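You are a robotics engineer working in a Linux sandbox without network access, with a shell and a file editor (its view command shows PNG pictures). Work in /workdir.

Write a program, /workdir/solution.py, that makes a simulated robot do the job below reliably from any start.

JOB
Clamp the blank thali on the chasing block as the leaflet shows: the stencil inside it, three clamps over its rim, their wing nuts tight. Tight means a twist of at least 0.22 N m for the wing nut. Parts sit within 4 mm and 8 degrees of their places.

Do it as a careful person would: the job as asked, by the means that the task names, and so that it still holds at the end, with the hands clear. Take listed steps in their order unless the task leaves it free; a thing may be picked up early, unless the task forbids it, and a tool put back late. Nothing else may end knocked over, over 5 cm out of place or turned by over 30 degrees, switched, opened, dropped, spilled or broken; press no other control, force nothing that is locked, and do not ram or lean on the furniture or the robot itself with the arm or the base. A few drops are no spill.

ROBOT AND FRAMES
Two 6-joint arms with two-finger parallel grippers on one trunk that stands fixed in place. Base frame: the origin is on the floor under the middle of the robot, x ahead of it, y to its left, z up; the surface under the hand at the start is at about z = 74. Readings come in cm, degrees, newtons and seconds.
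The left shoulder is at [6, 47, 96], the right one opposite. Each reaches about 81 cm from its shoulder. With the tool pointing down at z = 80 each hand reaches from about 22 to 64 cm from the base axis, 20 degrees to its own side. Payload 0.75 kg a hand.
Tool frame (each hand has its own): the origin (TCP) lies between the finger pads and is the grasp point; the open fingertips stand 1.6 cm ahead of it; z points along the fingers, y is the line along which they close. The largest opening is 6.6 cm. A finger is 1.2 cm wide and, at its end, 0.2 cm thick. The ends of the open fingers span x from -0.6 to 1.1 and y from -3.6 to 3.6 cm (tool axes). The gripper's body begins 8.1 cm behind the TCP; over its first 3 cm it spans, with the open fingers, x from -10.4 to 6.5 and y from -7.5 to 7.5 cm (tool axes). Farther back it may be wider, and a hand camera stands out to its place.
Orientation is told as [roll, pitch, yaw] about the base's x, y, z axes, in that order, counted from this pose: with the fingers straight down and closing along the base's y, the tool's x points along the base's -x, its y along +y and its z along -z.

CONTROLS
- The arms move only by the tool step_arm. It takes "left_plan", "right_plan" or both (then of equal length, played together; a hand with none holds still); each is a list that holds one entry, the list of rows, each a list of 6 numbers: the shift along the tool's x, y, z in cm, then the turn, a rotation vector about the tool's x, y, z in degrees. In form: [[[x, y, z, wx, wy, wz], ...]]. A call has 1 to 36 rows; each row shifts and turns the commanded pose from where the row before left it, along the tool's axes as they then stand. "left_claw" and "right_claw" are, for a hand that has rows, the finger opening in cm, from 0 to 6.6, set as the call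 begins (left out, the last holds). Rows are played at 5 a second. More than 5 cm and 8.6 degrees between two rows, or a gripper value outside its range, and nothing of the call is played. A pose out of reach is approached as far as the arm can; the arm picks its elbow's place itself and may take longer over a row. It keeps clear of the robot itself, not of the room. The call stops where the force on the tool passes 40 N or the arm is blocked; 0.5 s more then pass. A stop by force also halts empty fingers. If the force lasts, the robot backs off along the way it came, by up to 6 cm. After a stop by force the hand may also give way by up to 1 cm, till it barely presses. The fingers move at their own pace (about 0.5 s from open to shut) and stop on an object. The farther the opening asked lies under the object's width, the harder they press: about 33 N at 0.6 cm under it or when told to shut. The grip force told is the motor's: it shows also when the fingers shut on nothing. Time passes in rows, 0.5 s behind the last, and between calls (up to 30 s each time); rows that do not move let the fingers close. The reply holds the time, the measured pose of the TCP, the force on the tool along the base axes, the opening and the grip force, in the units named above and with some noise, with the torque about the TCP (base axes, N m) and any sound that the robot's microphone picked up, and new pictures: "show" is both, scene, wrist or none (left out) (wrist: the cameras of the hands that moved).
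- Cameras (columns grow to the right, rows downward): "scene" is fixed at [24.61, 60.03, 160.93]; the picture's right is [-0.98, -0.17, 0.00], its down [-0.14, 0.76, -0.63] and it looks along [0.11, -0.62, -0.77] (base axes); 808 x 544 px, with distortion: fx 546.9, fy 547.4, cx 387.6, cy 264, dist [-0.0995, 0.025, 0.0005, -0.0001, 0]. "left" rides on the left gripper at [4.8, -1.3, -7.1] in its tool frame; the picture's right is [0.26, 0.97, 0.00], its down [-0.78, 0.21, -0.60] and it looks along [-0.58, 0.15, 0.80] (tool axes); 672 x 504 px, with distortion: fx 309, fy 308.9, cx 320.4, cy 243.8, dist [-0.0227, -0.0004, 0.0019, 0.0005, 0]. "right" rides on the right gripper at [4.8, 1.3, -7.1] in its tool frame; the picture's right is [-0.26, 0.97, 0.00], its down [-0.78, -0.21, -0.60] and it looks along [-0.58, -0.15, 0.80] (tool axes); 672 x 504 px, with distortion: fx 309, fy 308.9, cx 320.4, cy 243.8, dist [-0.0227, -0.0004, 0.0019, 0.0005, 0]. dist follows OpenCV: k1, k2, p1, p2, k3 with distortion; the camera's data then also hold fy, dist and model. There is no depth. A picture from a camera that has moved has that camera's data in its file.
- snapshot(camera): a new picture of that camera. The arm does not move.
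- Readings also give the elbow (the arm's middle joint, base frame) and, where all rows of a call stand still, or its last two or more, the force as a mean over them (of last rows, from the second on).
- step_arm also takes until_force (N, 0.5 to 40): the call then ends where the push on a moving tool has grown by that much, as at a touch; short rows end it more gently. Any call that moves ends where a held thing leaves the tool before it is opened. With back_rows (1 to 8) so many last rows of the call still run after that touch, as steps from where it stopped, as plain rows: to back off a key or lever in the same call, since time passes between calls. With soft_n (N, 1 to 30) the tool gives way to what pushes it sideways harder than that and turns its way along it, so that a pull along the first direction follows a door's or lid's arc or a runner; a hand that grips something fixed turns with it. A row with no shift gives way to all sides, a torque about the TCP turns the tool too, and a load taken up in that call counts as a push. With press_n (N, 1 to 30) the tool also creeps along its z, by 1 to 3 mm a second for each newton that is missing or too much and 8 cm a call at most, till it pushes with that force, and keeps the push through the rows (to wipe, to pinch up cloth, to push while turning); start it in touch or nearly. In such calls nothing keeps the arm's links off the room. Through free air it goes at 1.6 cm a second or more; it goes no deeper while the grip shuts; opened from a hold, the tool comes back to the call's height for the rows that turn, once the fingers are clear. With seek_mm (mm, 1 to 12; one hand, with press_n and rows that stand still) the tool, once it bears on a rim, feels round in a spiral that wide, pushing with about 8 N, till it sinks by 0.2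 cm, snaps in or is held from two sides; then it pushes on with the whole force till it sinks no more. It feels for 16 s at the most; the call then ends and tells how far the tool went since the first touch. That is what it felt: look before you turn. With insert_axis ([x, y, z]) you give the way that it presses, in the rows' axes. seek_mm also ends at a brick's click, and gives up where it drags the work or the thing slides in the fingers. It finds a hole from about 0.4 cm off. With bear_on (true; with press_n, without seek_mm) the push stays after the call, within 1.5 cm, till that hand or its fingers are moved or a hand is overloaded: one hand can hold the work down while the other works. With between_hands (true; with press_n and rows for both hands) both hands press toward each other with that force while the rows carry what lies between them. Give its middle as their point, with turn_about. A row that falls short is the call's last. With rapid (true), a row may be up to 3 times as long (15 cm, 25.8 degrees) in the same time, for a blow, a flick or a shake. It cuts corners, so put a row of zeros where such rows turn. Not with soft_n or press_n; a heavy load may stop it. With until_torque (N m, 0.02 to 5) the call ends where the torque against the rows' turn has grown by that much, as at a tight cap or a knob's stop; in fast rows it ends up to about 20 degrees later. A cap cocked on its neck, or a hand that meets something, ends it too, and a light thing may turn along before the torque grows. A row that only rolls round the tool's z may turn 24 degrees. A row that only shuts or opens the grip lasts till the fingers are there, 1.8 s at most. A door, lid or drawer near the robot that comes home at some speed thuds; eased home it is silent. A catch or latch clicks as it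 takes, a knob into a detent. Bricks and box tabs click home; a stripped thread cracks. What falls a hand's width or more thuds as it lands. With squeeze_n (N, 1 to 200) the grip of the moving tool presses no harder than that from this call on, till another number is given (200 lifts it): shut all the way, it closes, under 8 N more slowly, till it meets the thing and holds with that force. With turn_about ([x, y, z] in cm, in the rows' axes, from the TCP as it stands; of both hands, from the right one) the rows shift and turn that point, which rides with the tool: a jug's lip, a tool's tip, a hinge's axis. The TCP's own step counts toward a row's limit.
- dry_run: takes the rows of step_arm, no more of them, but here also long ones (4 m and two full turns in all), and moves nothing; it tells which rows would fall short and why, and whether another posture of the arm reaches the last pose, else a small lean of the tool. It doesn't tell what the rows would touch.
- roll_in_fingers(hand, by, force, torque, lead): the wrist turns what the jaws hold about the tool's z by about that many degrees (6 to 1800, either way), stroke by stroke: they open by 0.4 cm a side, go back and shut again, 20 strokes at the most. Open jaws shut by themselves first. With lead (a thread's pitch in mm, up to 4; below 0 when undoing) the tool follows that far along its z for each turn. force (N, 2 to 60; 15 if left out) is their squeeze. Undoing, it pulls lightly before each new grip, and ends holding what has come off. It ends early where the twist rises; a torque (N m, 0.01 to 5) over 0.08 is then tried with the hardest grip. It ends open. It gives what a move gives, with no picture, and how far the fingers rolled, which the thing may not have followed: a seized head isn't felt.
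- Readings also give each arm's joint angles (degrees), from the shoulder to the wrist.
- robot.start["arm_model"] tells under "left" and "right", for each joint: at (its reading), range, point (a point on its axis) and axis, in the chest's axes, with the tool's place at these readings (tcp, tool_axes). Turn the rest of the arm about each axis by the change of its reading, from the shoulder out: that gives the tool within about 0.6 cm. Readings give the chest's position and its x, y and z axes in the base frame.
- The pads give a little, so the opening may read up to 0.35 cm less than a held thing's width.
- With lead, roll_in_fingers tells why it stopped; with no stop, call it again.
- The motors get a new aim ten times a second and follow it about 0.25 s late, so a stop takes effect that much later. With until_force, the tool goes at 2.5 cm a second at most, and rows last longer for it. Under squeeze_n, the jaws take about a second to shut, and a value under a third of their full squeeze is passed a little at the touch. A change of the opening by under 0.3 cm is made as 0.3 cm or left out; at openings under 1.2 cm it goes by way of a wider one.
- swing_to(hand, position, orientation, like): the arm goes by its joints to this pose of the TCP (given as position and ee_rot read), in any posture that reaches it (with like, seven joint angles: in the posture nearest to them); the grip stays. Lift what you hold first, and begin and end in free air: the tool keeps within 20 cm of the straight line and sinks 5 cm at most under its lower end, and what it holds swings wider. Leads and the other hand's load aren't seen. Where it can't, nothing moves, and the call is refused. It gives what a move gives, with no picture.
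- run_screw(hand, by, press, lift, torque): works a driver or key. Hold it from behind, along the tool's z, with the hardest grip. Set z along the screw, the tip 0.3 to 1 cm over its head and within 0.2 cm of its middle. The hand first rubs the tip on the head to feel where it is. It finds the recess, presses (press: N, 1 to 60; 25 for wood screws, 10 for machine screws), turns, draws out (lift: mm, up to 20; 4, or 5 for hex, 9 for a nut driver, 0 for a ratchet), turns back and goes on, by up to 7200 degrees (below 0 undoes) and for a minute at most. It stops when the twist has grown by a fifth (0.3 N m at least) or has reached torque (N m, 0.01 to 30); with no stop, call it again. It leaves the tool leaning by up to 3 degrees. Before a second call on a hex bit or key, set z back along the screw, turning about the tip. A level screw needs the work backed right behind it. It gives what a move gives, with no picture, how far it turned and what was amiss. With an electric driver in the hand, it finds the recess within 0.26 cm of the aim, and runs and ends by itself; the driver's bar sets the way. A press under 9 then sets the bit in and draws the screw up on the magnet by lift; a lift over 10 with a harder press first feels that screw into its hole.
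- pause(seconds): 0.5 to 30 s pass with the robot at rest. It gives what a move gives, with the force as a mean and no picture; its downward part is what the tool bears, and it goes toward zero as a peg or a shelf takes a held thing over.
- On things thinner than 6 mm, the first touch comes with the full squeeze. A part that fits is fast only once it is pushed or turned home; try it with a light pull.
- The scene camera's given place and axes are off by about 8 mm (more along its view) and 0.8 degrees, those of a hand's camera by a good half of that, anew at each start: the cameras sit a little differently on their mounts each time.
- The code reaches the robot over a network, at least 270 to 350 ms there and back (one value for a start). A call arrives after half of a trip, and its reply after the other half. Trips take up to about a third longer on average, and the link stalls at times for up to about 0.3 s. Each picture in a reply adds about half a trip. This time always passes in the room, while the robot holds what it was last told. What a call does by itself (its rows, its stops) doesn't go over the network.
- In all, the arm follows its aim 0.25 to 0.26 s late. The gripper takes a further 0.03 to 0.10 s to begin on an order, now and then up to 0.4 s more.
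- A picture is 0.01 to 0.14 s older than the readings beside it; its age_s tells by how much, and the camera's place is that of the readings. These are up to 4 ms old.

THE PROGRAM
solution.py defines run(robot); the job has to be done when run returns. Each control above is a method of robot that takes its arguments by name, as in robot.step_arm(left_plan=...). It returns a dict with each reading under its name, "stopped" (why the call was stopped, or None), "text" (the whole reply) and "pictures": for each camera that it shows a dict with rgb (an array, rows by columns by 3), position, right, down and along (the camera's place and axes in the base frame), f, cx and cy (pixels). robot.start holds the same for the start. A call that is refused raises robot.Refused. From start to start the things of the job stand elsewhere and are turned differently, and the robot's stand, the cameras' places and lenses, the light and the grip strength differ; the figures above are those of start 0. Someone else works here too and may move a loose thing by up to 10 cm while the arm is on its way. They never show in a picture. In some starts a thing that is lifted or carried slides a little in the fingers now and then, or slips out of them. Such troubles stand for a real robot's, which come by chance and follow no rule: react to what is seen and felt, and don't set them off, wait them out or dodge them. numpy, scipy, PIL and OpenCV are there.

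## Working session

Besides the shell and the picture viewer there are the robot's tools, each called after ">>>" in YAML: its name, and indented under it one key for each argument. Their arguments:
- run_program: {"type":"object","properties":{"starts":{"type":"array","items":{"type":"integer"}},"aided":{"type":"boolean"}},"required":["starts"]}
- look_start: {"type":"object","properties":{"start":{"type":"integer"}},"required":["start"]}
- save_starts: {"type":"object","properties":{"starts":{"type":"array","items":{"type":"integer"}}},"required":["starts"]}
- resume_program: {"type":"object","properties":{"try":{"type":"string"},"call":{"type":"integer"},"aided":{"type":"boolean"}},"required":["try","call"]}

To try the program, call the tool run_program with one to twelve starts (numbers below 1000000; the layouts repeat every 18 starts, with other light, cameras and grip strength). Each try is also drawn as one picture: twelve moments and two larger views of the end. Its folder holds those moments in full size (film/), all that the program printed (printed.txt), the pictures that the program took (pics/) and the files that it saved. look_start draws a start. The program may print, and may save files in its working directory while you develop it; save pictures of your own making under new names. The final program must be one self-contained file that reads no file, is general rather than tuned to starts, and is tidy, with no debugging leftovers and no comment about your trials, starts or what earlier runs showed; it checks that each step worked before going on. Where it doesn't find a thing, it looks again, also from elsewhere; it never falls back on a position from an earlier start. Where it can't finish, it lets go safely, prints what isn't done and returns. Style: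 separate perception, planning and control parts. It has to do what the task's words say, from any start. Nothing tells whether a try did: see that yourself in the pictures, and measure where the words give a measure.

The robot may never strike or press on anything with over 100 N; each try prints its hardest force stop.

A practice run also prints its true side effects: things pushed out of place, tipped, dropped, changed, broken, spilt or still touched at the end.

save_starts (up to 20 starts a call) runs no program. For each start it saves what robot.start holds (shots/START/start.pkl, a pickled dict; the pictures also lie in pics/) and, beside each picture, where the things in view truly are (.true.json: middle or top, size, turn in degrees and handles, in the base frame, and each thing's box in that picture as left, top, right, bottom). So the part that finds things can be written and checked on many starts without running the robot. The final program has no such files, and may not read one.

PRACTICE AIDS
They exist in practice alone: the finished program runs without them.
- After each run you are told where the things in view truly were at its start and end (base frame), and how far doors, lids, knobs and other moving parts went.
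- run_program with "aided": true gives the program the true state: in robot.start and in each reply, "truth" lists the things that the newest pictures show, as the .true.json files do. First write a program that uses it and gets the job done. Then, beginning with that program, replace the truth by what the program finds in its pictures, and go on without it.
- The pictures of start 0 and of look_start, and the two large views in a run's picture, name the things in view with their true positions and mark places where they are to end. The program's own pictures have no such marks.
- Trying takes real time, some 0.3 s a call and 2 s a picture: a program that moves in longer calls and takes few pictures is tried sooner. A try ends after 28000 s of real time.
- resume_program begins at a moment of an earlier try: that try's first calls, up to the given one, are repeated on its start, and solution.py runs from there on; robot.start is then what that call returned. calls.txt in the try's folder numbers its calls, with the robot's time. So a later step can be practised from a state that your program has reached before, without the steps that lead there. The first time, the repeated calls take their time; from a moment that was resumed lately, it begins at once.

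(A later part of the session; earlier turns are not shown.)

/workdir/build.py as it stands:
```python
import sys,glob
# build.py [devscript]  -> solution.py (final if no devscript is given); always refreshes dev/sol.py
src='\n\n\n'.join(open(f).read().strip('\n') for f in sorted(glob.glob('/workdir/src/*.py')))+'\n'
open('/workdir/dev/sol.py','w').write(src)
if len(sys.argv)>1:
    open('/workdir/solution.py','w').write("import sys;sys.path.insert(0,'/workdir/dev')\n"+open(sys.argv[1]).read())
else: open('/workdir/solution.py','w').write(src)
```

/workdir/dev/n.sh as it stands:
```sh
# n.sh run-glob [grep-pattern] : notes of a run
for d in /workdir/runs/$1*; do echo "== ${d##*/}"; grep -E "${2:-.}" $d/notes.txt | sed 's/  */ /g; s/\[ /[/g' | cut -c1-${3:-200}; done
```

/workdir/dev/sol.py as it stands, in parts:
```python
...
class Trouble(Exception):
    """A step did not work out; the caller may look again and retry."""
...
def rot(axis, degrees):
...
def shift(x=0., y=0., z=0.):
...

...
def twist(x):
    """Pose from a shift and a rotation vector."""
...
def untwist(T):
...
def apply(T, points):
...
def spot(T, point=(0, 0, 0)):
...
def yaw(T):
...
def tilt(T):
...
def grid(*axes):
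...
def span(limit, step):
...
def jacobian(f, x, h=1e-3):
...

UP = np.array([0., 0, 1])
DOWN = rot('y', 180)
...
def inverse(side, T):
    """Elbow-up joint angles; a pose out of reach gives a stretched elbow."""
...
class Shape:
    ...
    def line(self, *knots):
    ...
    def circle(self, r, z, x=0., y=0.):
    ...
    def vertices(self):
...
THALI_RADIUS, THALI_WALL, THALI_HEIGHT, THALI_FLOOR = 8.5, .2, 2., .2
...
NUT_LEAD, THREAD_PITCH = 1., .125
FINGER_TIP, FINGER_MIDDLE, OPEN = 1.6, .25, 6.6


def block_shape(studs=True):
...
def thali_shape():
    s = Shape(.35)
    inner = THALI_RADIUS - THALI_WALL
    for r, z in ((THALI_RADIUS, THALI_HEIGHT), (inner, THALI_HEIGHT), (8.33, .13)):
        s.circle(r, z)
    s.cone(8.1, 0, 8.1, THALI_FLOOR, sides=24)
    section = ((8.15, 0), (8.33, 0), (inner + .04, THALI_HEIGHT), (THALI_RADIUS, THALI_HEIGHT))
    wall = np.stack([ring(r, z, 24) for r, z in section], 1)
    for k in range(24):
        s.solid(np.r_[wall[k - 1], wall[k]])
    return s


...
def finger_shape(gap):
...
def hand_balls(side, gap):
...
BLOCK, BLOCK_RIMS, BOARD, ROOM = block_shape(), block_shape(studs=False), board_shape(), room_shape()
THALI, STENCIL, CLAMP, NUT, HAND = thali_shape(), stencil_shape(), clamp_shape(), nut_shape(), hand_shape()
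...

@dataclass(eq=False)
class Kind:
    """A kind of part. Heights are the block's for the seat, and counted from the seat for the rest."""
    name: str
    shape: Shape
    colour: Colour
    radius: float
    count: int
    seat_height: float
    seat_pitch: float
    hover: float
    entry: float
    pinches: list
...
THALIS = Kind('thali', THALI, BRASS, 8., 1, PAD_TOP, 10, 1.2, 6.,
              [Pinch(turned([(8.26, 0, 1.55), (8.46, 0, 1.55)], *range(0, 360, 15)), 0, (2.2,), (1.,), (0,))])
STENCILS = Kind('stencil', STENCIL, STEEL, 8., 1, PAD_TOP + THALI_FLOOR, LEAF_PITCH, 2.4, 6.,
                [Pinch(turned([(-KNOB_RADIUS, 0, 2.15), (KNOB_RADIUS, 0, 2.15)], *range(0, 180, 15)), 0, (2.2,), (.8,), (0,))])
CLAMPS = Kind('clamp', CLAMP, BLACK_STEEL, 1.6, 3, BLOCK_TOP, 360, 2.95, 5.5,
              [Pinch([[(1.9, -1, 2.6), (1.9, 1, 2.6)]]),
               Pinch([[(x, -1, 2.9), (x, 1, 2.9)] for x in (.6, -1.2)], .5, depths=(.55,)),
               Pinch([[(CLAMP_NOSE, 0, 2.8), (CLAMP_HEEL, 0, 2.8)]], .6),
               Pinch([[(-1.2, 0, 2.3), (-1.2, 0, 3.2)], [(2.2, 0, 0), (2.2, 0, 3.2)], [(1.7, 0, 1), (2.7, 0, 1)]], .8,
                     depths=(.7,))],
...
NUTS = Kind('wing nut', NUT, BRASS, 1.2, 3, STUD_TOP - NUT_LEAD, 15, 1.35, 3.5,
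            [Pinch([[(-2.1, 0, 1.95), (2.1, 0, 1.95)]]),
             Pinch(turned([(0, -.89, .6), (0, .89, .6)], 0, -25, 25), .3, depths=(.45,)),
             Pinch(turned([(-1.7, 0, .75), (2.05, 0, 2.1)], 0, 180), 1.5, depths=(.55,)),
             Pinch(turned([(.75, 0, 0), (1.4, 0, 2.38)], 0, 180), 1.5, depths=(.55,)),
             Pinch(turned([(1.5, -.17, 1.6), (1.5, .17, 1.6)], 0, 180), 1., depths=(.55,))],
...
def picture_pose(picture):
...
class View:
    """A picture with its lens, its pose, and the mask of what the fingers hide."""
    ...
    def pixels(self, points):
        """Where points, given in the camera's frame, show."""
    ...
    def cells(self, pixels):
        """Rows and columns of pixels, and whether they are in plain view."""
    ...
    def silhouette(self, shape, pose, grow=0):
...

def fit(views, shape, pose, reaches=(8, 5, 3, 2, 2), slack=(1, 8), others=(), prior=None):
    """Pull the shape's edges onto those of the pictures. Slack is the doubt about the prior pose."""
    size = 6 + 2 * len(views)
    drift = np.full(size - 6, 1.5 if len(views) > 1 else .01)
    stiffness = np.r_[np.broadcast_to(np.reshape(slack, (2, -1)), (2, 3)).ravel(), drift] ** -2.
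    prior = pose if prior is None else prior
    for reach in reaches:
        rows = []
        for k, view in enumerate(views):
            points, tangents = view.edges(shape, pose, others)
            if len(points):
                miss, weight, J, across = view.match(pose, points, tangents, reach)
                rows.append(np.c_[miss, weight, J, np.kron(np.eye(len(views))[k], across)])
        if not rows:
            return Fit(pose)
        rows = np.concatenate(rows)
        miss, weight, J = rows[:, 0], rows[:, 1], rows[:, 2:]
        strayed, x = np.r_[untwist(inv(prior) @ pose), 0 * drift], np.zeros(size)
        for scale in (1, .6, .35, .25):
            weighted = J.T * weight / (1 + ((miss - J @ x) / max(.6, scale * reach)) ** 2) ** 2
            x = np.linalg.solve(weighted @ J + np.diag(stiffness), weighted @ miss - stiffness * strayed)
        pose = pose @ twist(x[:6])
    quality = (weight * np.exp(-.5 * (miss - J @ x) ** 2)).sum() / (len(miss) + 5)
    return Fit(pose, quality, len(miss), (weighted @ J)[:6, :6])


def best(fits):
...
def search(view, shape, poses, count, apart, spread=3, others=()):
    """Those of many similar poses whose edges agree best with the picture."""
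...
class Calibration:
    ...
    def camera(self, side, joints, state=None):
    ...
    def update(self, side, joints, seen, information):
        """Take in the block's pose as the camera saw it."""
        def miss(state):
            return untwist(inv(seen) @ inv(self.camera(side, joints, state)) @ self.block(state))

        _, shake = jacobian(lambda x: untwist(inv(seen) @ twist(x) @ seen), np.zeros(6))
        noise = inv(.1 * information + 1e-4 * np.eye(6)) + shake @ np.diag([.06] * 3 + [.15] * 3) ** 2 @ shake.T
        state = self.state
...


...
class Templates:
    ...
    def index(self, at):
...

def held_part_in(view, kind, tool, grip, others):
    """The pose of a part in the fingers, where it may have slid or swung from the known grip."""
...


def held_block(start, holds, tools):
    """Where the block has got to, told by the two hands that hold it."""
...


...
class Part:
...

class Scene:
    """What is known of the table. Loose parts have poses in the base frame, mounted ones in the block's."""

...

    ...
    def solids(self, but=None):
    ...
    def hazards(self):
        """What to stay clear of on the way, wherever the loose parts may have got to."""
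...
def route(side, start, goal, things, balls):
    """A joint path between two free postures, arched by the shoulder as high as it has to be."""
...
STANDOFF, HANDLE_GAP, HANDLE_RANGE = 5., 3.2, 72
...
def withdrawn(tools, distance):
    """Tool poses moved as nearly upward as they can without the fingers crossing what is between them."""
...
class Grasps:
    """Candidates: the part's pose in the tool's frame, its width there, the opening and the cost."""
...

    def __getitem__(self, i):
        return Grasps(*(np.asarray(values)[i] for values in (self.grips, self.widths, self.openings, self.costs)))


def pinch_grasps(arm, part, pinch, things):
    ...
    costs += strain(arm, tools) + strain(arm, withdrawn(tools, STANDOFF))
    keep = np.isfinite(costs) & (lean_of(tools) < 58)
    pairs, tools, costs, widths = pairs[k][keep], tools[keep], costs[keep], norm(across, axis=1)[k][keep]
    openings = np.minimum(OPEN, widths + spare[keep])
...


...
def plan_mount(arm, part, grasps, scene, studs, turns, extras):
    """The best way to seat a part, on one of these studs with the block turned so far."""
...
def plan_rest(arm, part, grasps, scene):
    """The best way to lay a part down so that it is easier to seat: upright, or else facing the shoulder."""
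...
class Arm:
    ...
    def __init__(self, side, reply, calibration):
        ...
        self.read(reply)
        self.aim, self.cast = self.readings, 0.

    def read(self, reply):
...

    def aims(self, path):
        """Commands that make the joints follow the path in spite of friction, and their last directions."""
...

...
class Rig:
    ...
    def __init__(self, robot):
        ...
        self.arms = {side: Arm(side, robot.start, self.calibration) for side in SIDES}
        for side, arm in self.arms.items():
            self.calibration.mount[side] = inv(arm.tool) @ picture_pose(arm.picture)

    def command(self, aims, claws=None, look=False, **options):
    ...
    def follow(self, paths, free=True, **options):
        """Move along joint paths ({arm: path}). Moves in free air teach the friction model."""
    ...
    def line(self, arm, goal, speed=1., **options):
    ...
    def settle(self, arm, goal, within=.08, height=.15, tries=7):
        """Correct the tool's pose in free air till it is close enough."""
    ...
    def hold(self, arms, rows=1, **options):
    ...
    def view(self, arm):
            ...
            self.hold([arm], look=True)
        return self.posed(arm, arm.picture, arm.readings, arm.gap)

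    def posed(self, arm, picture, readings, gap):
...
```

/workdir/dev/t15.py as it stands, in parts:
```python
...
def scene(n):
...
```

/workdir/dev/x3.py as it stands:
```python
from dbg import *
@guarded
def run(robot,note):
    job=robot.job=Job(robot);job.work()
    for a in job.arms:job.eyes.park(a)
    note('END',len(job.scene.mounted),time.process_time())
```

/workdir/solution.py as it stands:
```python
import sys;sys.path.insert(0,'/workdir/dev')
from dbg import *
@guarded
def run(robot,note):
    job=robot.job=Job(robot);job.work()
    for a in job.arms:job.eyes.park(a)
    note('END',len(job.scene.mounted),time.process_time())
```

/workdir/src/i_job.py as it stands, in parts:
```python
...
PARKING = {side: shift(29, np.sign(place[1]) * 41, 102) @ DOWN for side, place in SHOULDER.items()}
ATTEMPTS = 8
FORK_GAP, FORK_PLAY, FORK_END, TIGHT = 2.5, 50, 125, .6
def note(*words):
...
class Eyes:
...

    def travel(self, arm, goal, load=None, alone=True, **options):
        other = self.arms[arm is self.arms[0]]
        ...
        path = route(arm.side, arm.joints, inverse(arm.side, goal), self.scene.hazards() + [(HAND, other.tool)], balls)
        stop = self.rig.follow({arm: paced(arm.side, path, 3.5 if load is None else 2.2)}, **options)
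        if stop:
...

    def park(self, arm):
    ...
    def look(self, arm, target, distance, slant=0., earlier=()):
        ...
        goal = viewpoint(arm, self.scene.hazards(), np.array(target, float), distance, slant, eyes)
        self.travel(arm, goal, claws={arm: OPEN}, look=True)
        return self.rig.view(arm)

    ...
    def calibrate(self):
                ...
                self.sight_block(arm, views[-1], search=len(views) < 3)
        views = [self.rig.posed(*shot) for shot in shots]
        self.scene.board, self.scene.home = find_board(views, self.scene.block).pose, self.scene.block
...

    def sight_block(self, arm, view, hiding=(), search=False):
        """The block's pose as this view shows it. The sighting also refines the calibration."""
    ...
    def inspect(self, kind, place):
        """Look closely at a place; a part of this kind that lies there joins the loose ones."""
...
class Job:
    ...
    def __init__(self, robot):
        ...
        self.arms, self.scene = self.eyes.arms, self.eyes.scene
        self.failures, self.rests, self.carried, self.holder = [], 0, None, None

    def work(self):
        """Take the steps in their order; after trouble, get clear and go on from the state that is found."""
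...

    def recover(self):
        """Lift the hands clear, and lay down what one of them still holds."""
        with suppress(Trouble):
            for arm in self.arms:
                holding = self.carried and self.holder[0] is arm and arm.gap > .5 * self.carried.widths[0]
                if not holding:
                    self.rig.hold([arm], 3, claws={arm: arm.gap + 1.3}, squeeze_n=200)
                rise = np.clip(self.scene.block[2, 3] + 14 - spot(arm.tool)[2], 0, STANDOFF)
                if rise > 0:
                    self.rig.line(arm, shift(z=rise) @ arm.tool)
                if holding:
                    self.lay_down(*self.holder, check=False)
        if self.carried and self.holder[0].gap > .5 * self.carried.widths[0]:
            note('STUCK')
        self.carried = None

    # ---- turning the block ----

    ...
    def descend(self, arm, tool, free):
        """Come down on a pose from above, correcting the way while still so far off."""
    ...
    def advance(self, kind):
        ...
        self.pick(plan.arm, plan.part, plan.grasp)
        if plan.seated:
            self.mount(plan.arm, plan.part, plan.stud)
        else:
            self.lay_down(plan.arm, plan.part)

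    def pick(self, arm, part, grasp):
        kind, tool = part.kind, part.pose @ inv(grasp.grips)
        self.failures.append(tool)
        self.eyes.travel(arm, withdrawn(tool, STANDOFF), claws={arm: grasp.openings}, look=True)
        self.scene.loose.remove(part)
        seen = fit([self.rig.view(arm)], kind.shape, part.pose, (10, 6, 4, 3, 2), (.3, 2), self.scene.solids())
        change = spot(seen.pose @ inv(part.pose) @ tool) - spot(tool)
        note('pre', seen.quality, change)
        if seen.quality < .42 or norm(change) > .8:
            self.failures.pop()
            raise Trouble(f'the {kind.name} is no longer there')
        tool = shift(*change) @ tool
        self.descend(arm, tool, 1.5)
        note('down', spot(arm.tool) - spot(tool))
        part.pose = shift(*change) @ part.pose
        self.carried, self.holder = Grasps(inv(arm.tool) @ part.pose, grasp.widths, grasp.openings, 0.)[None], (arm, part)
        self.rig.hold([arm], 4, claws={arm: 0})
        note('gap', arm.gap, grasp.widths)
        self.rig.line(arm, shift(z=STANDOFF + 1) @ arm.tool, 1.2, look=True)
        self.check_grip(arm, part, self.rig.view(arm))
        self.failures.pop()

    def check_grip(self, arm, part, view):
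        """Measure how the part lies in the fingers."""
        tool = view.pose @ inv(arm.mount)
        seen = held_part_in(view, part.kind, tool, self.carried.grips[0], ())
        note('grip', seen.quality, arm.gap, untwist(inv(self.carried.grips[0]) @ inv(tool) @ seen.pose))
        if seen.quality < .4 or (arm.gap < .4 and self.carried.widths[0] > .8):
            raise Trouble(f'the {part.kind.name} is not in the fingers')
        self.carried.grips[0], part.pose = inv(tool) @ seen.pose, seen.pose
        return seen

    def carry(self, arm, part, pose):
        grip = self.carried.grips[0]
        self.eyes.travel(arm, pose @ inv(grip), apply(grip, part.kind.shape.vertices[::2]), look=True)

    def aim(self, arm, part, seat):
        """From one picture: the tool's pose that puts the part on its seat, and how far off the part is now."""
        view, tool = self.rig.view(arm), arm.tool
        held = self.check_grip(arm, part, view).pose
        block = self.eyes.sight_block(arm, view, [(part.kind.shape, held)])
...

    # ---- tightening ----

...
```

View /workdir/view/g.png

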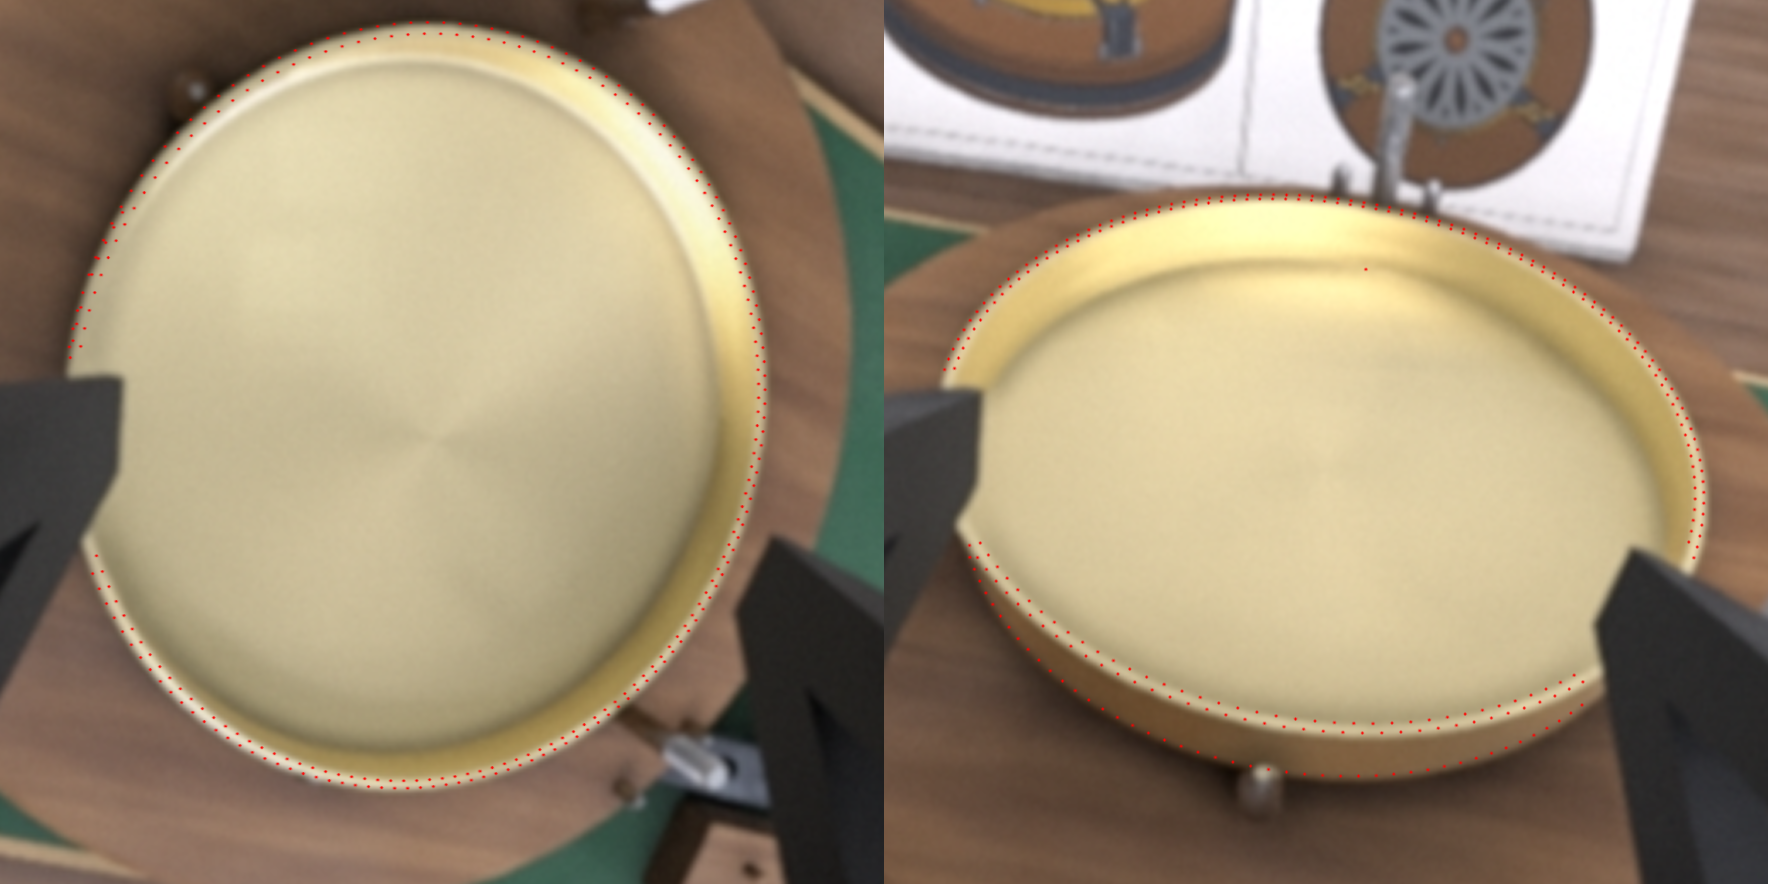

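```bash
cd /workdir && python3 - <<'EOF'
import re
def sub(f,a,b,n=1):
    s=open('src/'+f).read();assert s.count(a)>=1,(f,a);open('src/'+f,'w').write(s.replace(a,b) if n==0 else s.replace(a,b,n))
open('dev/ed.py','w').write('''def sub(f,a,b,n=1):
    import glob
    f=glob.glob('/workdir/src/'+f+'*')[0];s=open(f).read();assert s.count(a)>=1,(f,a);assert n==0 or s.count(a)==n,(f,a,s.count(a));open(f,'w').write(s.replace(a,b))
def cut(f,a,b,new):
    """replace from the start of a up to the start of b"""
    import glob
    f=glob.glob('/workdir/src/'+f+'*')[0];s=open(f).read();i=s.index(a);j=s.index(b,i+1) if b else len(s);open(f,'w').write(s[:i]+new+s[j:])
''')
import sys;sys.path.insert(0,'dev');from ed import *
sub('c','''    for r, z in ((THALI_RADIUS, THALI_HEIGHT), (inner, THALI_HEIGHT), (8.33, .13)):
        s.circle(r, z)
''','''    s.circle(THALI_RADIUS, THALI_HEIGHT - .03)
    s.circle(8.33, .1)
''')
sub('b','''UP = np.array''','''def adjoint(T):
    """The matrix that turns a small twist into the same motion as the frame T sees it."""
    return jacobian(lambda x: untwist(inv(T) @ twist(x) @ T), np.zeros(6))[1]


UP = np.array''')
cut('d','def fit(','    for reach in reaches','''def fit(views, shape, pose, reaches=(8, 5, 3, 2, 2), slack=(1, 8), others=(), about=None):
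    """Pull the shape's edges onto those of the pictures. Slack is the doubt about the given pose,
    as a shift and a turn of the shape, or else of the frame that it is held about."""
    size, prior = 6 + 2 * len(views), pose
    drift = np.full(size - 6, 1.5 if len(views) > 1 else .01)
    stiffness = np.diag(1 / np.r_[np.broadcast_to(np.reshape(slack, (2, -1)), (2, 3)).ravel(), drift])
    if about is not None:
        stiffness[:6, :6] = stiffness[:6, :6] @ adjoint(inv(pose) @ about)
    stiffness = stiffness.T @ stiffness
''')
sub('d','np.diag(stiffness), weighted @ miss - stiffness * strayed','stiffness, weighted @ miss - stiffness @ strayed')
sub('d','''        _, shake = jacobian(lambda x: untwist(inv(seen) @ twist(x) @ seen), np.zeros(6))
''','''        shake = adjoint(seen)
''')
cut('e','def held_part_in','def held_block','''def held_part_in(view, kind, tool, grip):
    """The pose of a part in the fingers, where it may have slid or swung from the known grip."""
    def fitted(guess):
        return fit([view], kind.shape, guess, (6, 4, 3, 2, 2), ((.3, .15, .3), (4, 6, 4)), about=tool @ PADS)

    kept = fitted(tool @ grip)
    if kept.quality > .68:
        return kept
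    x, z, pitch, lean = grid(span(.8, .2), span(.8, .2), span(40 if kind.small else 16, 4), span(12, 4))
    grips = PADS @ shift(x, 0, z) @ rot('y', pitch) @ rot('x', lean) @ inv(PADS) @ grip
    moved = best(map(fitted, search(view, kind.shape, tool @ grips, 8, .25)))
    return moved if moved.quality > kept.quality + .03 else kept


''')
sub('c','''FINGER_TIP, FINGER_MIDDLE, OPEN = 1.6, .25, 6.6
''','''FINGER_TIP, FINGER_MIDDLE, OPEN = 1.6, .25, 6.6
PADS = shift(FINGER_MIDDLE, 0, FINGER_TIP - .6)
''')
sub('e','''class Scene:''','''@dataclass(eq=False)
class Load:
    """A part in the fingers: its pose in the tool's frame, its width there, the opening that frees it,
    and the pose from which it was taken."""
    kind: Kind
    pose: np.ndarray
    width: float
    opening: float
    origin: np.ndarray = None


class Scene:''')
# control
sub('h','''        self.aim, self.cast = self.readings, 0.
''','''        self.aim, self.lens, self.cast, self.load = self.readings, self.picture, 0., None
        calibration.mount[side] = inv(self.tool) @ picture_pose(self.picture)
''')
sub('h','''        for side, arm in self.arms.items():
            self.calibration.mount[side] = inv(arm.tool) @ picture_pose(arm.picture)
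''','')
sub('h','''    def aims(self, path):''','''    def view_of(self, picture, readings, gap):
        view = View(picture, self.calibration.camera(self.side, readings), self.cast)
        view.hidden = view.silhouette(finger_shape(gap), view.pose @ inv(self.calibration.mount[self.side]), 4)
        return view

    def share_shown(self, points, gap):
        """The share of some points in the tool's frame that the camera sees past the fingers."""
        view = self.view_of(self.lens, self.readings, gap)
        return view.cells(view.pixels(apply(inv(self.mount), points)))[2].mean(-1)

    def aims(self, path):''')
cut('h','        return self.posed(arm, arm.picture',None,'''        return arm.view_of(arm.picture, arm.readings, arm.gap)
''')
sub('g','''    keep = np.isfinite(costs)
    room =''','''    costs += 3 * (1 - arm.share_shown(points[:, ::5], widths.mean() if len(widths) else 0)) ** 2
    keep = np.isfinite(costs)
    room =''')
sub('i','self.rig.posed(*shot) for shot in shots','arm.view_of(*shot) for arm, *shot in shots')
cut('i','    def travel(','        stop = self.rig.follow','''    def travel(self, arm, goal, alone=True, **options):
        other = self.arms[arm is self.arms[0]]
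        if alone:
            self.park(other)
        balls = hand_balls(arm.side, OPEN)
        if arm.load:
            balls = np.r_[balls, np.pad(apply(arm.load.pose, arm.load.kind.shape.vertices[::2]), ((0, 0), (0, 1)), constant_values=.3)]
        path = route(arm.side, arm.joints, inverse(arm.side, goal), self.scene.hazards() + [(HAND, other.tool)], balls)
''')
sub('i','3.5 if load is None else 2.2','2.2 if arm.load else 3.5')
sub('i','claws={arm: OPEN}, look=True)','claws=None if arm.load else {arm: OPEN}, look=True)')
sub('i','self.failures, self.rests, self.carried, self.holder = [], 0, None, None','self.failures, self.rests = [], 0')
cut('i','    def recover(','    # ---- turning','''    def recover(self):
        """Lift the hands clear, and lay down what one of them still holds."""
        for arm in self.arms:
            with suppress(Trouble):
                if arm.load and arm.gap < .08:
                    arm.load = None
                if not arm.load:
                    self.rig.hold([arm], 3, claws={arm: arm.gap + 1.3}, squeeze_n=200)
                rise = np.clip(self.scene.block[2, 3] + 14 - spot(arm.tool)[2], 0, STANDOFF)
                if rise > 0:
                    self.rig.line(arm, shift(z=rise) @ arm.tool)
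        for arm in self.arms:
            with suppress(Trouble):
                if arm.load:
                    self.put_down(arm, arm.load.origin)

''')
sub('i','''        if plan.seated:
            self.mount(plan.arm, plan.part, plan.stud)
        else:
            self.lay_down(plan.arm, plan.part)
''','''        if plan.seated:
            self.mount(plan.arm, plan.stud)
        else:
            self.lay_down(plan.arm)
''')
cut('i','    def pick(','    # ---- tightening','''    def pick(self, arm, part, grasp):
        kind, tool = part.kind, part.pose @ inv(grasp.grips)
        self.failures.append(tool)
        self.eyes.travel(arm, withdrawn(tool, STANDOFF), claws={arm: grasp.openings}, look=True)
        self.scene.loose.remove(part)
        seen = best(fit([self.rig.view(arm)], kind.shape, part.pose, reaches, ((.3, .3, .08), (1, 1, 2)), self.scene.solids(),
                        shift(*part.middle)) for reaches in ((12, 8, 5, 3, 2), (5, 3, 2)))
        change = spot(seen.pose @ inv(part.pose) @ tool) - spot(tool)
        note('pre', seen.quality, seen.count, change)
        if seen.quality < .4 or norm(change) > .8:
            self.failures.pop()
            raise Trouble(f'the {kind.name} is no longer there')
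        tool = shift(*change) @ tool
        self.descend(arm, tool, 1.5)
        miss = spot(inv(arm.tool) @ tool)
        note('down', miss)
        arm.load = Load(kind, shift(miss[0], 0, miss[2]) @ grasp.grips, grasp.widths, grasp.openings, shift(*change) @ part.pose)
        self.rig.hold([arm], 4, claws={arm: 0})
        note('gap', arm.gap, grasp.widths)
        self.rig.line(arm, shift(z=STANDOFF + 1) @ arm.tool, 1.2, look=True)
        self.check_grip(arm)
        self.failures.pop()

    def check_grip(self, arm):
        """Measure how the part lies in the fingers."""
        load = arm.load
        seen = held_part_in(self.rig.view(arm), load.kind, arm.tool, load.pose)
        note('grip', seen.quality, seen.count, arm.gap, untwist(inv(arm.tool @ PADS) @ seen.pose @ inv(load.pose) @ PADS))
        if seen.quality < .4 or arm.gap < .08:
            raise Trouble(f'the {load.kind.name} is not well in the fingers')
        load.pose = inv(arm.tool) @ seen.pose

    def carry(self, arm, pose):
        self.eyes.travel(arm, pose @ inv(arm.load.pose), look=True)

    def aim(self, arm, seat):
        """From one picture: the tool's pose that puts the part on its seat, and how far off the part is now."""
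        load = arm.load
        self.check_grip(arm)
        self.eyes.sight_block(arm, self.rig.view(arm), [(load.kind.shape, arm.tool @ load.pose)])
        held = arm.tool @ load.pose
        block = fit([self.rig.view(arm)], BLOCK, self.scene.block, (5, 3, 2, 2), (.06, .15),
                    self.scene.work()[1:] + [(load.kind.shape, held)], self.scene.block @ seat)
        if block.quality < .35 and block.count > 40:
            raise Trouble('the block does not show')
        seat = block.pose @ seat
        if load.kind in (THALIS, NUTS):
            seat = seat @ rot('z', yaw(inv(seat) @ held))
        note('aim', block.quality, block.count, spot(inv(self.scene.block) @ block.pose), untwist(inv(seat) @ held))
        return seat @ inv(load.pose), untwist(inv(seat) @ held)

    def mount(self, arm, stud):
        load, kind = arm.load, arm.load.kind
        plan = plan_mount(arm, Part(kind, arm.tool @ load.pose), Grasps.of(load), self.scene, [stud], np.zeros(1), np.zeros(1))
        note('mount', plan.cost, plan.stud)
        if plan.cost > 9:
            return self.lay_down(arm)
        self.carry(arm, self.scene.block @ shift(z=kind.entry) @ plan.target)
        goal, off = self.aim(arm, plan.target)
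        for _ in range(4):
            self.rig.line(arm, shift(z=kind.hover + .4) @ goal, .8)
            for _ in range(3):
                self.rig.settle(arm, shift(z=kind.hover) @ goal)
                goal, off = self.aim(arm, plan.target)
                if norm(off[:2]) < .1 and norm(off[3:]) < 2.5:
                    break
            self.lower(arm, goal, kind.hover)
            goal, off = self.aim(arm, plan.target)
            if not kind.small or (off[2] < .3 and norm(off[:2]) < .4):
                break
        else:
            raise Trouble(f'the {kind.name} does not go onto its seat')
        turn = yaw(inv(self.scene.block @ plan.target) @ arm.tool @ load.pose) if kind is NUTS else 0
        self.release(arm)
        self.check_seat(arm, kind, plan.target @ rot('z', turn), plan.stud)

    def lower(self, arm, goal, height):
        """Go down in short steps, feeling sideways where the part does not follow."""
        bias = np.zeros(3)
        for level in np.linspace(height, -.1, int(height / 1.1) + 2)[1:]:
            target = shift(z=level) @ goal
            for k in range(7):
                feel = spot(rot('z', 137 * k), (.12 * max(k - 1, 0) ** .5, 0, 0))
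                self.rig.line(arm, shift(*bias + feel) @ target, .35, free=False)
                miss = spot(target) - spot(arm.tool)
                note('lower', level, miss)
                bias[:2] = np.clip(bias[:2] + .6 * miss[:2], -.4, .4)
                if miss[2] > -.42:
                    break
            else:
                return

    def release(self, arm):
        self.rig.hold([arm], 3, claws={arm: arm.load.opening})
        arm.load = None
        self.rig.line(arm, withdrawn(arm.tool, STANDOFF + 1), 1.2)

    def lay_down(self, arm):
        load = arm.load
        plan = plan_rest(arm, Part(load.kind, arm.tool @ load.pose), Grasps.of(load), self.scene)
        self.rests += 1
        note('REST', plan.cost)
        self.put_down(arm, load.origin if plan.grasp is None else self.scene.block @ plan.target, check=True)

    def put_down(self, arm, pose, check=False):
        kind = arm.load.kind
        self.carry(arm, shift(z=STANDOFF) @ pose)
        if check:
            self.check_grip(arm)
        self.rig.line(arm, shift(z=-.1) @ pose @ inv(arm.load.pose), .8, free=False)
        self.release(arm)
        self.eyes.inspect(kind, spot(pose, kind.shape.middle))

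    def check_seat(self, arm, kind, seat, stud):
        """Look at a part that was let go on its seat; it counts as mounted only if it sits right."""
        views, others = [], self.scene.work()
        for slant in (25, 40):
            views.append(self.eyes.look(arm, spot(self.scene.block @ seat, kind.shape.middle), 17 if kind.small else 25, slant, views))
        block = fit(views, BLOCK, self.scene.block, (6, 4, 3, 2), (.3, .5), others[1:] + [(kind.shape, self.scene.block @ seat)]).pose
        turns = (-40, -20, 0, 20, 40) if kind is NUTS else (-8, 0, 8)
        seen = best(fit(views, kind.shape, block @ seat @ rot('z', turn), (10, 6, 4, 3, 2), (.4, 8), others) for turn in turns)
        off = inv(block @ seat) @ seen.pose
        note('SEAT', kind.name, seen.quality, untwist(off))
        askew = tilt(off) > (10 if kind is NUTS else 4) or (kind in (STENCILS, CLAMPS) and abs(yaw(off)) > 6)
        if seen.quality < .45:
            raise Trouble(f'the {kind.name} is not on its seat')
        if askew or norm(off[:2, 3]) > .33 or off[2, 3] > .35:
            self.scene.loose.append(Part(kind, seen.pose))
            raise Trouble(f'the {kind.name} sits askew')
        self.scene.mounted.append(Part(kind, seat @ off, stud))
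        self.rests = 0

''')
sub('g','''    def __getitem__(self, i):''','''    @classmethod
    def of(cls, load):
        return cls(load.pose, load.width, load.opening, 0.)[None]

    def __getitem__(self, i):''')
EOF
sed -i 's/^ATTEMPTS = 8/ATTEMPTS = 3/' src/i_job.py; python3 build.py dev/x3.py && python3 -c "
import sys;sys.path.insert(0,'dev');import sol"
```

```text
(no output)
```

>>> run_program:
  starts: [5]
  aided: true

```text
start 5: the program ran to its end; ended at 1751 s after 721 calls; force stops 0; side effects: none; picture: runs/021_start5/film.png
truly, at the start (base frame, cm): chasing block middle [51.0, -3.8, 79.9], turned -92.0 degrees; blank brass thali middle [59.1, 26.0, 76.2], turned -94.0 degrees; leaf stencil middle [59.5, -36.8, 76.9], turned -95.0 degrees; step clamp middle [44.0, -20.4, 75.8], turned -82.0 degrees; step clamp middle [33.9, -28.8, 75.2], turned -65.0 degrees; step clamp middle [38.2, -40.4, 75.1], turned -164.0 degrees; wing nut middle [43.0, 14.8, 76.0], turned 113.0 degrees; wing nut middle [42.6, 24.1, 76.0], turned -19.0 degrees; wing nut middle [37.2, 14.9, 75.9], turned -94.0 degrees; chasing set board middle [50.5, -3.7, 76.2], turned -92.0 degrees
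truly, at the end (base frame, cm): chasing block middle [51.5, -3.9, 79.9], turned -94.0 degrees; blank brass thali middle [51.6, -4.0, 81.0], turned 178.0 degrees; leaf stencil middle [51.7, -3.8, 82.0], turned -79.0 degrees; step clamp middle [61.8, -4.6, 81.3], turned -5.0 degrees; step clamp middle [45.8, -12.5, 81.3], turned -124.0 degrees; wing nut middle [61.8, -4.6, 84.1], turned 123.0 degrees; wing nut middle [45.8, -12.5, 84.1], turned 30.0 degrees
52 PLAN thali left 1.62 seated True turn 0 at [58.87 26.17 76.18] 0.27 width 0.20 leans 35.90 36.14
87 SEAT thali 0.93 [ 0.11 -0.03  0.12 -0.09 -0.23 -0.  ]
87 PLAN stencil right 1.17 seated True turn 0 at [ 59.56 -36.59  77.07] 0.22 width 2.36 leans 18.00 17.78
112 SEAT stencil 0.95 [ 0.01  0.06  0.2  -0.26 -0.02  0.07]
112 PLAN clamp right 0.93 seated True turn 0 at [ 38.16 -40.01  75.25] 13.22 width 5.30 leans 13.23 0.97
138 SEAT clamp 0.82 [ 0.07  0.1  -0.15  0.26 -0.17 -0.29]
138 PLAN clamp right 1.66 seated True turn -75 at [ 44.01 -20.27  75.91] 28.00 width 2.00 leans 5.48 22.55
138 STROKE -75.00 [(1, np.float64(32.0)), (2, np.float64(24.0))]
190 SEAT clamp 0.75 [ 0.05  0.02 -0.06  0.71 -0.33 -0.08]
190 PLAN clamp right 2.03 seated True turn -135 at [ 33.89 -28.65  75.35] 42.47 width 2.00 leans 17.59 24.89
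190 STROKE -91.61 [(2, np.float64(24.0)), (0, np.float64(16.0))]
213 STROKE -44.61 [(0, np.float64(24.0)), (1, np.float64(24.0))]
256 SEAT clamp 0.72 [ 0.02  0.12 -0.08  0.84 -0.37  0.95]
256 PLAN wing nut left 1.98 seated True turn 0.00 at [42.38 24.22 76.09] 94.74 width 4.20 leans 38.88 57.20
275 SEAT wing nut 0.77 [0.03 0.02 0.03 1.25 0.68 0.33]
275 FORK left 0.00 6.00
374 STROKE -89.31 [(0, np.float64(24.0)), (1, np.float64(0.0))]
392 STROKE -62.47 [(1, np.float64(24.0)), (2, np.float64(16.0))]
411 PLAN wing nut left 2.03 seated True turn 0.00 at [42.77 14.98 76.11] 94.27 width 4.20 leans 43.67 51.88
421 TROUBLE the wing nut is not well in the fingers
461 TROUBLE stopped on the way: stopped in row 8 (left hand): the held thing left the tool; the commanded pose is now the measured one
473 PLAN wing nut right 1.35 seated True turn 0.00 at [56.54 -4.29 81.9 ] 0.96 width 4.20 leans 32.98 33.63
493 SEAT wing nut 0.80 [-0.02  0.04  0.08  0.6   0.42 -1.35]
493 FORK left 0.00 6.00
579 PLAN wing nut left 3.15 seated True turn 0.00 at [37.06 15.04 75.99] 114.52 width 4.20 leans 50.47 64.05
597 SEAT wing nut 0.76 [0.03 0.07 0.16 0.96 0.05 0.04]
597 FORK right 0.00 0.00
721 END 8 57.76
```

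View /workdir/runs/021_start5/film.png

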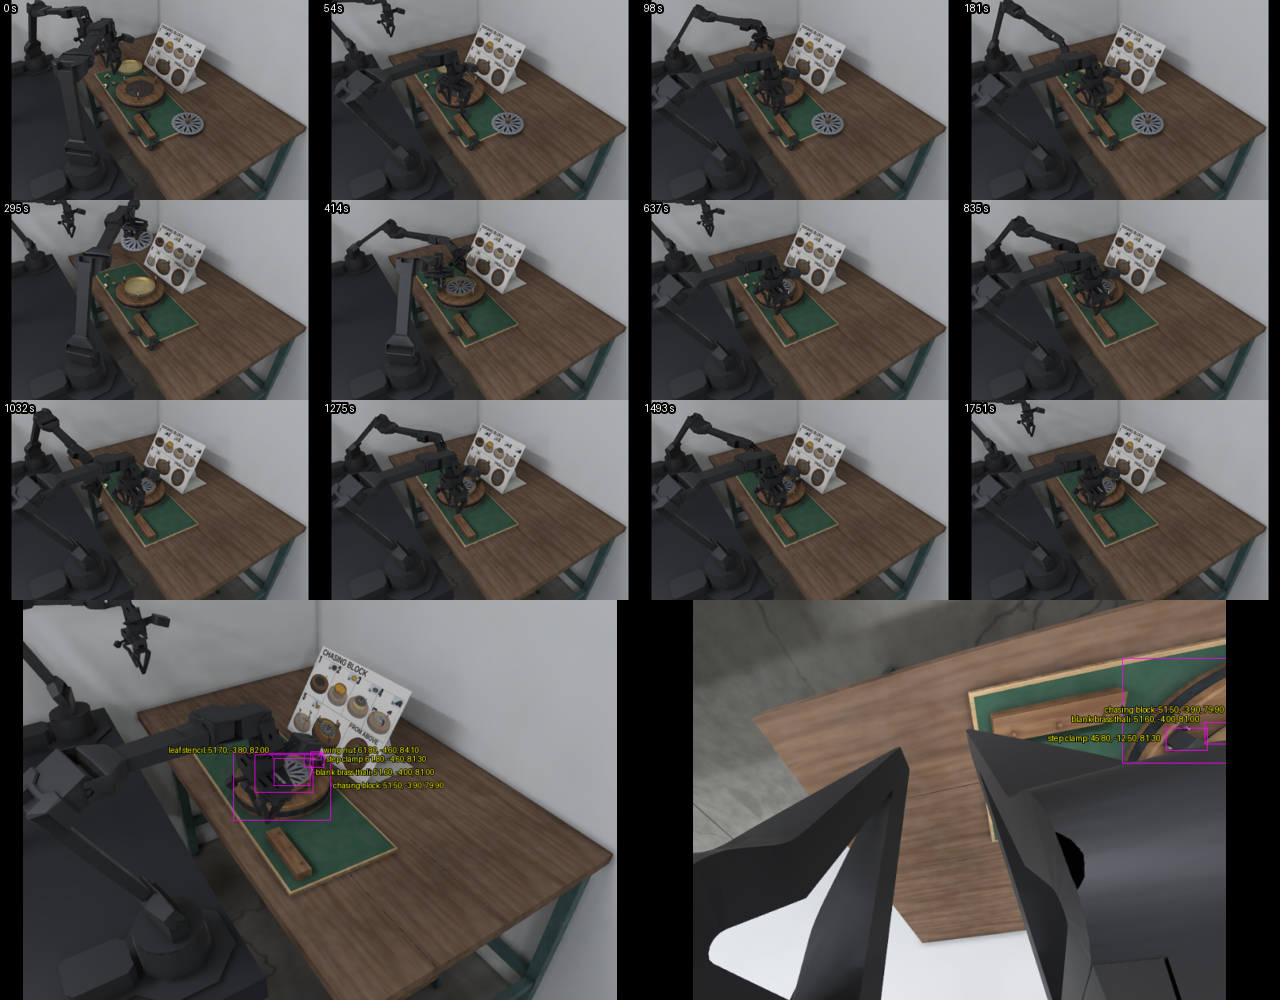

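```bash
cd /workdir && dev/n.sh 021 'fork|more' 130 | head -60; dev/n.sh 021 'lower|aim|grip|gap |pre|down' 120 | awk '$1>112 && $1<275'
```

```text
== 021_start5
279 fork 0 [0. -0.06 0.38] 124.61 [0.23 0.11 0.05] None
284 fork 1 [-0.03 0.05 -0.1 ] 124.58 [-0.13 -0.21 0.05] None
289 fork 2 [0.01 -0.05 0.17] 124.74 [-0.24 -0.13 0.04] None
295 fork 3 [0.09 0.05 0.38] 124.59 [-0.08 -0.11 0.04] None
302 fork 4 [-0.02 0.14 0.07] 124.58 [0.09 0.12 0.04] None
308 fork 5 [0.09 -0.05 -0.02] 124.61 [0.03 0.11 0.06] None
314 fork 6 [0.02 0.06 -0.03] 124.21 [0.14 0.22 0.04] None
319 fork 7 [-0.16 0.07 -0.02] 124.97 [0.21 0.13 0.04] None
325 fork 8 [-0.08 0.02 -0.09] 124.80 [0.11 0.11 0.06] None
332 fork 9 [-0.07 -0.01 -0.07] 124.25 [-0.24 -0.07 0.06] None
337 fork 10 [-0.15 0.17 -0.13] 124.31 [-0.06 0.06 0.04] None
342 fork 11 [-0.15 -0.03 -0.12] 124.78 [-0.18 -0.09 0.03] None
349 fork 12 [0. -0.2 0.15] 57.04 [-0.22 -0.06 0.05] stopped in row 15 (left hand): the torque grew by the amount asked; the comman
350 more 58.44 0.61 [-0.2 -0.19 0.04]
351 more 59.52 1.53 [-0.16 -0.19 0.33]
352 more 60.71 2.34 [0.26 0.33 0.5 ]
353 more 62.40 2.64 [-0.04 0.1 0.52]
354 more 64.56 2.48 [0.01 0.15 0.57]
355 more 66.48 2.57 [-0.14 0.04 0.6 ]
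356 more 68.35 2.70 [-0.3 -0.05 0.58]
357 more 70.41 2.64 [-0.01 0.12 0.58]
364 fork 13 [0.05 -0.14 0.24] 73.61 [0.07 0.14 0.02] stopped in row 7 (left hand): the torque grew by the amount asked; the comman
365 more 74.61 1.00 [0.01 -0.05 -0.01]
366 more 76.93 0.68 [-0.14 -0.23 -0.01]
367 more 79.18 0.44 [-0.19 -0.21 0.02]
368 more 80.74 0.87 [0.11 0.1 0.04]
369 more 82.24 1.37 [0.24 0.2 0.09]
370 more 83.28 2.34 [0.33 0.25 0.43]
371 more 84.25 3.36 [0. 0.17 0.75]
500 fork 0 [0.17 0.01 0.31] 124.35 [0.11 0.25 0.06] None
505 fork 1 [0.24 -0.24 2.29] 124.78 [-0.13 -0.12 0.05] None
513 fork 2 [0.14 -0.03 0.21] 124.50 [-0.1 0.05 0.08] None
518 fork 3 [0.07 -0.16 0.35] 124.89 [0.21 0.16 0.04] None
523 fork 4 [0.09 -0.13 0.27] 124.29 [-0.14 -0.19 -0.01] None
528 fork 5 [-0.03 -0.02 0.11] 124.21 [-0.22 -0.13 0.02] None
534 fork 6 [0.01 0.07 -0.07] 124.58 [-0.17 -0.08 0.04] None
539 fork 7 [0.07 -0.02 -0.06] 124.45 [0.03 -0.03 0.03] None
544 fork 8 [0.09 -0.13 0.05] 123.89 [0.18 0.2 0.03] None
549 fork 9 [-0.05 -0.08 0.07] 124.69 [0.14 0.26 0.07] None
554 fork 10 [-0.07 0. -0.18] 124.61 [0.11 0.21 0.03] None
559 fork 11 [0.07 -0.03 0.05] 124.53 [0.14 0.27 0.07] None
564 fork 12 [-0.09 0.09 0.26] 124.65 [0.02 -0.04 0.04] None
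569 fork 13 [-0.03 0.08 0.24] 24.86 [0.02 0.07 -0.01] stopped in row 12 (left hand): the torque grew by the amount asked; the comm
570 more 26.40 0.46 [-0.03 -0.12 0.04]
571 more 27.57 1.29 [0.23 0.22 0.21]
572 more 28.79 2.07 [-0.1 -0.12 0.41]
573 more 30.55 2.31 [-0.09 -0.13 0.5 ]
574 more 32.60 2.26 [0.2 0.48 0.54]
575 more 34.23 2.63 [-0.33 -0.22 0.54]
576 more 35.90 2.96 [-0.17 0.08 0.61]
603 fork 0 [0.06 0.01 -0.27] 124.54 [0.19 -0.06 0.01] None
609 fork 1 [0.03 -0.15 -0.04] 124.48 [0.15 -0.05 0.02] None
615 fork 2 [0.12 -0.13 -0.04] 124.28 [0.04 0.05 0. ] None
621 fork 3 [-0.01 -0.2 -0.24] 124.45 [0.11 0.01 0.03] None
627 fork 4 [0.18 0.27 2.19] 124.13 [-0.11 0.3 0.02] None
632 fork 5 [0.08 -0.12 -0.01] 124.48 [-0.15 0.29 0.02] None
637 fork 6 [0.06 -0.1 0.06] 124.56 [0.24 -0.13 0.03] None
642 fork 7 [0.06 -0.01 0.15] 124.72 [-0.14 0.25 -0.01] None
647 fork 8 [0.05 -0.02 0. ] 123.86 [0.06 -0.19 0.09] None
113 pre 0.76 151 [0. -0.05 -0. ]
116 down [-0.04 0.07 0.13]
117 gap 5.22 5.30
118 grip 0.81 132 5.22 [0.02 0.11 -0.05 -1.08 -0.46 -0.17]
119 grip 0.82 133 5.22 [-0.01 -0. 0.22 0.19 0.11 -0.02]
119 aim 0.69 80 [-0.02 0. -0.02] [0.16 0.08 4.86 0.26 -0.59 -0.51]
125 grip 0.81 134 5.22 [-0.01 0.01 0.02 0.22 0.01 0.03]
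125 aim 0.66 64 [-0.03 0.03 -0.02] [0.01 -0.03 2.82 0.03 0.28 -0. ]
126 lower 1.93 [0.08 0.07 0.19]
127 lower 0.92 [-0.06 -0.09 -0.06]
128 lower -0.10 [-0.09 -0.09 -0.66]
129 lower -0.10 [-0.08 -0.08 -0.67]
130 lower -0.10 [-0.08 -0.07 -0.67]
131 lower -0.10 [-0.08 -0.07 -0.67]
132 lower -0.10 [0.1 0.04 -0.51]
133 lower -0.10 [0.05 0.04 -0.13]
134 grip 0.75 134 5.22 [0.02 -0.01 -0.04 -0.1 -0.01 -0.09]
134 aim 0.63 63 [-0.02 0.03 0.01] [0.05 0.01 0.02 -0.22 -0.06 0.05]
156 pre 0.82 174 [-0.04 -0.11 0. ]
159 down [-0.05 -0.23 0.1 ]
160 gap 1.94 2.00
161 grip 0.85 85 1.94 [0.04 0.02 -0.05 3.55 -0.09 -0.25]
162 grip 0.76 87 1.94 [-0.01 -0.05 0.17 -0.23 -4.89 1.42]
162 aim 0.79 49 [0.06 -0. -0.01] [0.33 -0.1 4.66 -1. -4.78 -1.44]
171 grip 0.76 87 1.94 [0.01 0. -0.01 -0.34 -0.11 -0.09]
171 aim 0.77 42 [0.02 0.03 0. ] [-0.05 0.13 3.16 0.6 0.15 -0.12]
178 grip 0.77 87 1.94 [-0. -0. 0. 0.05 -0.19 0.05]
178 aim 0.76 41 [0.02 0.02 0. ] [-0.03 0. 2.95 -0.08 -0.14 -0.23]
179 lower 1.93 [0.13 -0.04 0.29]
180 lower 0.92 [0.03 -0.04 0.16]
181 lower -0.10 [0. -0.07 -0.74]
182 lower -0.10 [0. -0.07 -0.72]
183 lower -0.10 [0. -0.07 -0.7 ]
184 lower -0.10 [0.02 -0.04 -0.69]
185 lower -0.10 [0.03 0.05 -0.31]
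186 grip 0.78 90 1.94 [-0.01 -0.01 0.05 0.18 -1.68 0.34]
186 aim 0.77 55 [0.01 0.04 0. ] [0.11 -0.09 0.05 -0.52 -1.72 -0.18]
233 pre 0.80 149 [0.13 -0.22 -0.02]
237 down [0.06 -0.08 0.03]
238 gap 1.94 2.00
239 grip 0.79 84 1.94 [0.06 0.02 -0.12 3.55 -1.54 -0.13]
240 grip 0.76 84 1.94 [-0.04 -0.07 0.18 0.12 2.52 1.18]
240 aim 0.74 53 [-0.04 -0. -0.03] [0.33 -0.19 4.57 -1.47 2.21 -1.07]
248 grip 0.78 84 1.94 [-0. -0. -0. 0.06 -0.26 0.01]
248 aim 0.79 39 [-0.05 -0.02 0. ] [0.04 0.04 2.98 0.02 -0.26 0.07]
249 lower 1.93 [0.12 -0.1 -0.06]
250 lower 0.92 [0.02 -0.03 -0.11]
251 lower -0.10 [0.08 0.05 -0.05]
252 grip 0.78 84 1.94 [-0.01 -0.02 0.03 0.21 0.24 0.19]
252 aim 0.75 52 [-0.03 -0.02 -0.01] [0.05 -0.12 -0.06 -0.79 0.38 -0.07]
258 pre 0.70 153 [0.06 -0.1 0.12]
262 down [0.05 0.08 0.04]
263 gap 4.12 4.20
264 grip 0.69 138 4.10 [-0.03 0.09 0.18 2.63 -8.56 4.93]
265 grip 0.78 137 4.10 [-0.09 -0.01 0.04 -0.29 2.89 -0.01]
265 aim 0.78 103 [0.05 -0.01 -0.01] [0.2 -0.06 3.07 2.56 -0.49 0.01]
268 grip 0.77 137 4.10 [-0.01 -0. 0.01 -0.18 0.09 -0.11]
268 aim 0.76 65 [0.04 -0.02 0.03] [0.03 0.05 1.3 -0.02 -0.27 -0. ]
269 lower 0.62 [0.03 0.07 -0.07]
270 lower -0.10 [0.12 0.02 -0.19]
271 grip 0.77 137 4.10 [0.01 -0. -0.01 0.07 -0.04 0.07]
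271 aim 0.70 53 [0.01 -0. 0.01] [0.13 0.06 0.09 0.2 -0.12 0. ]
```

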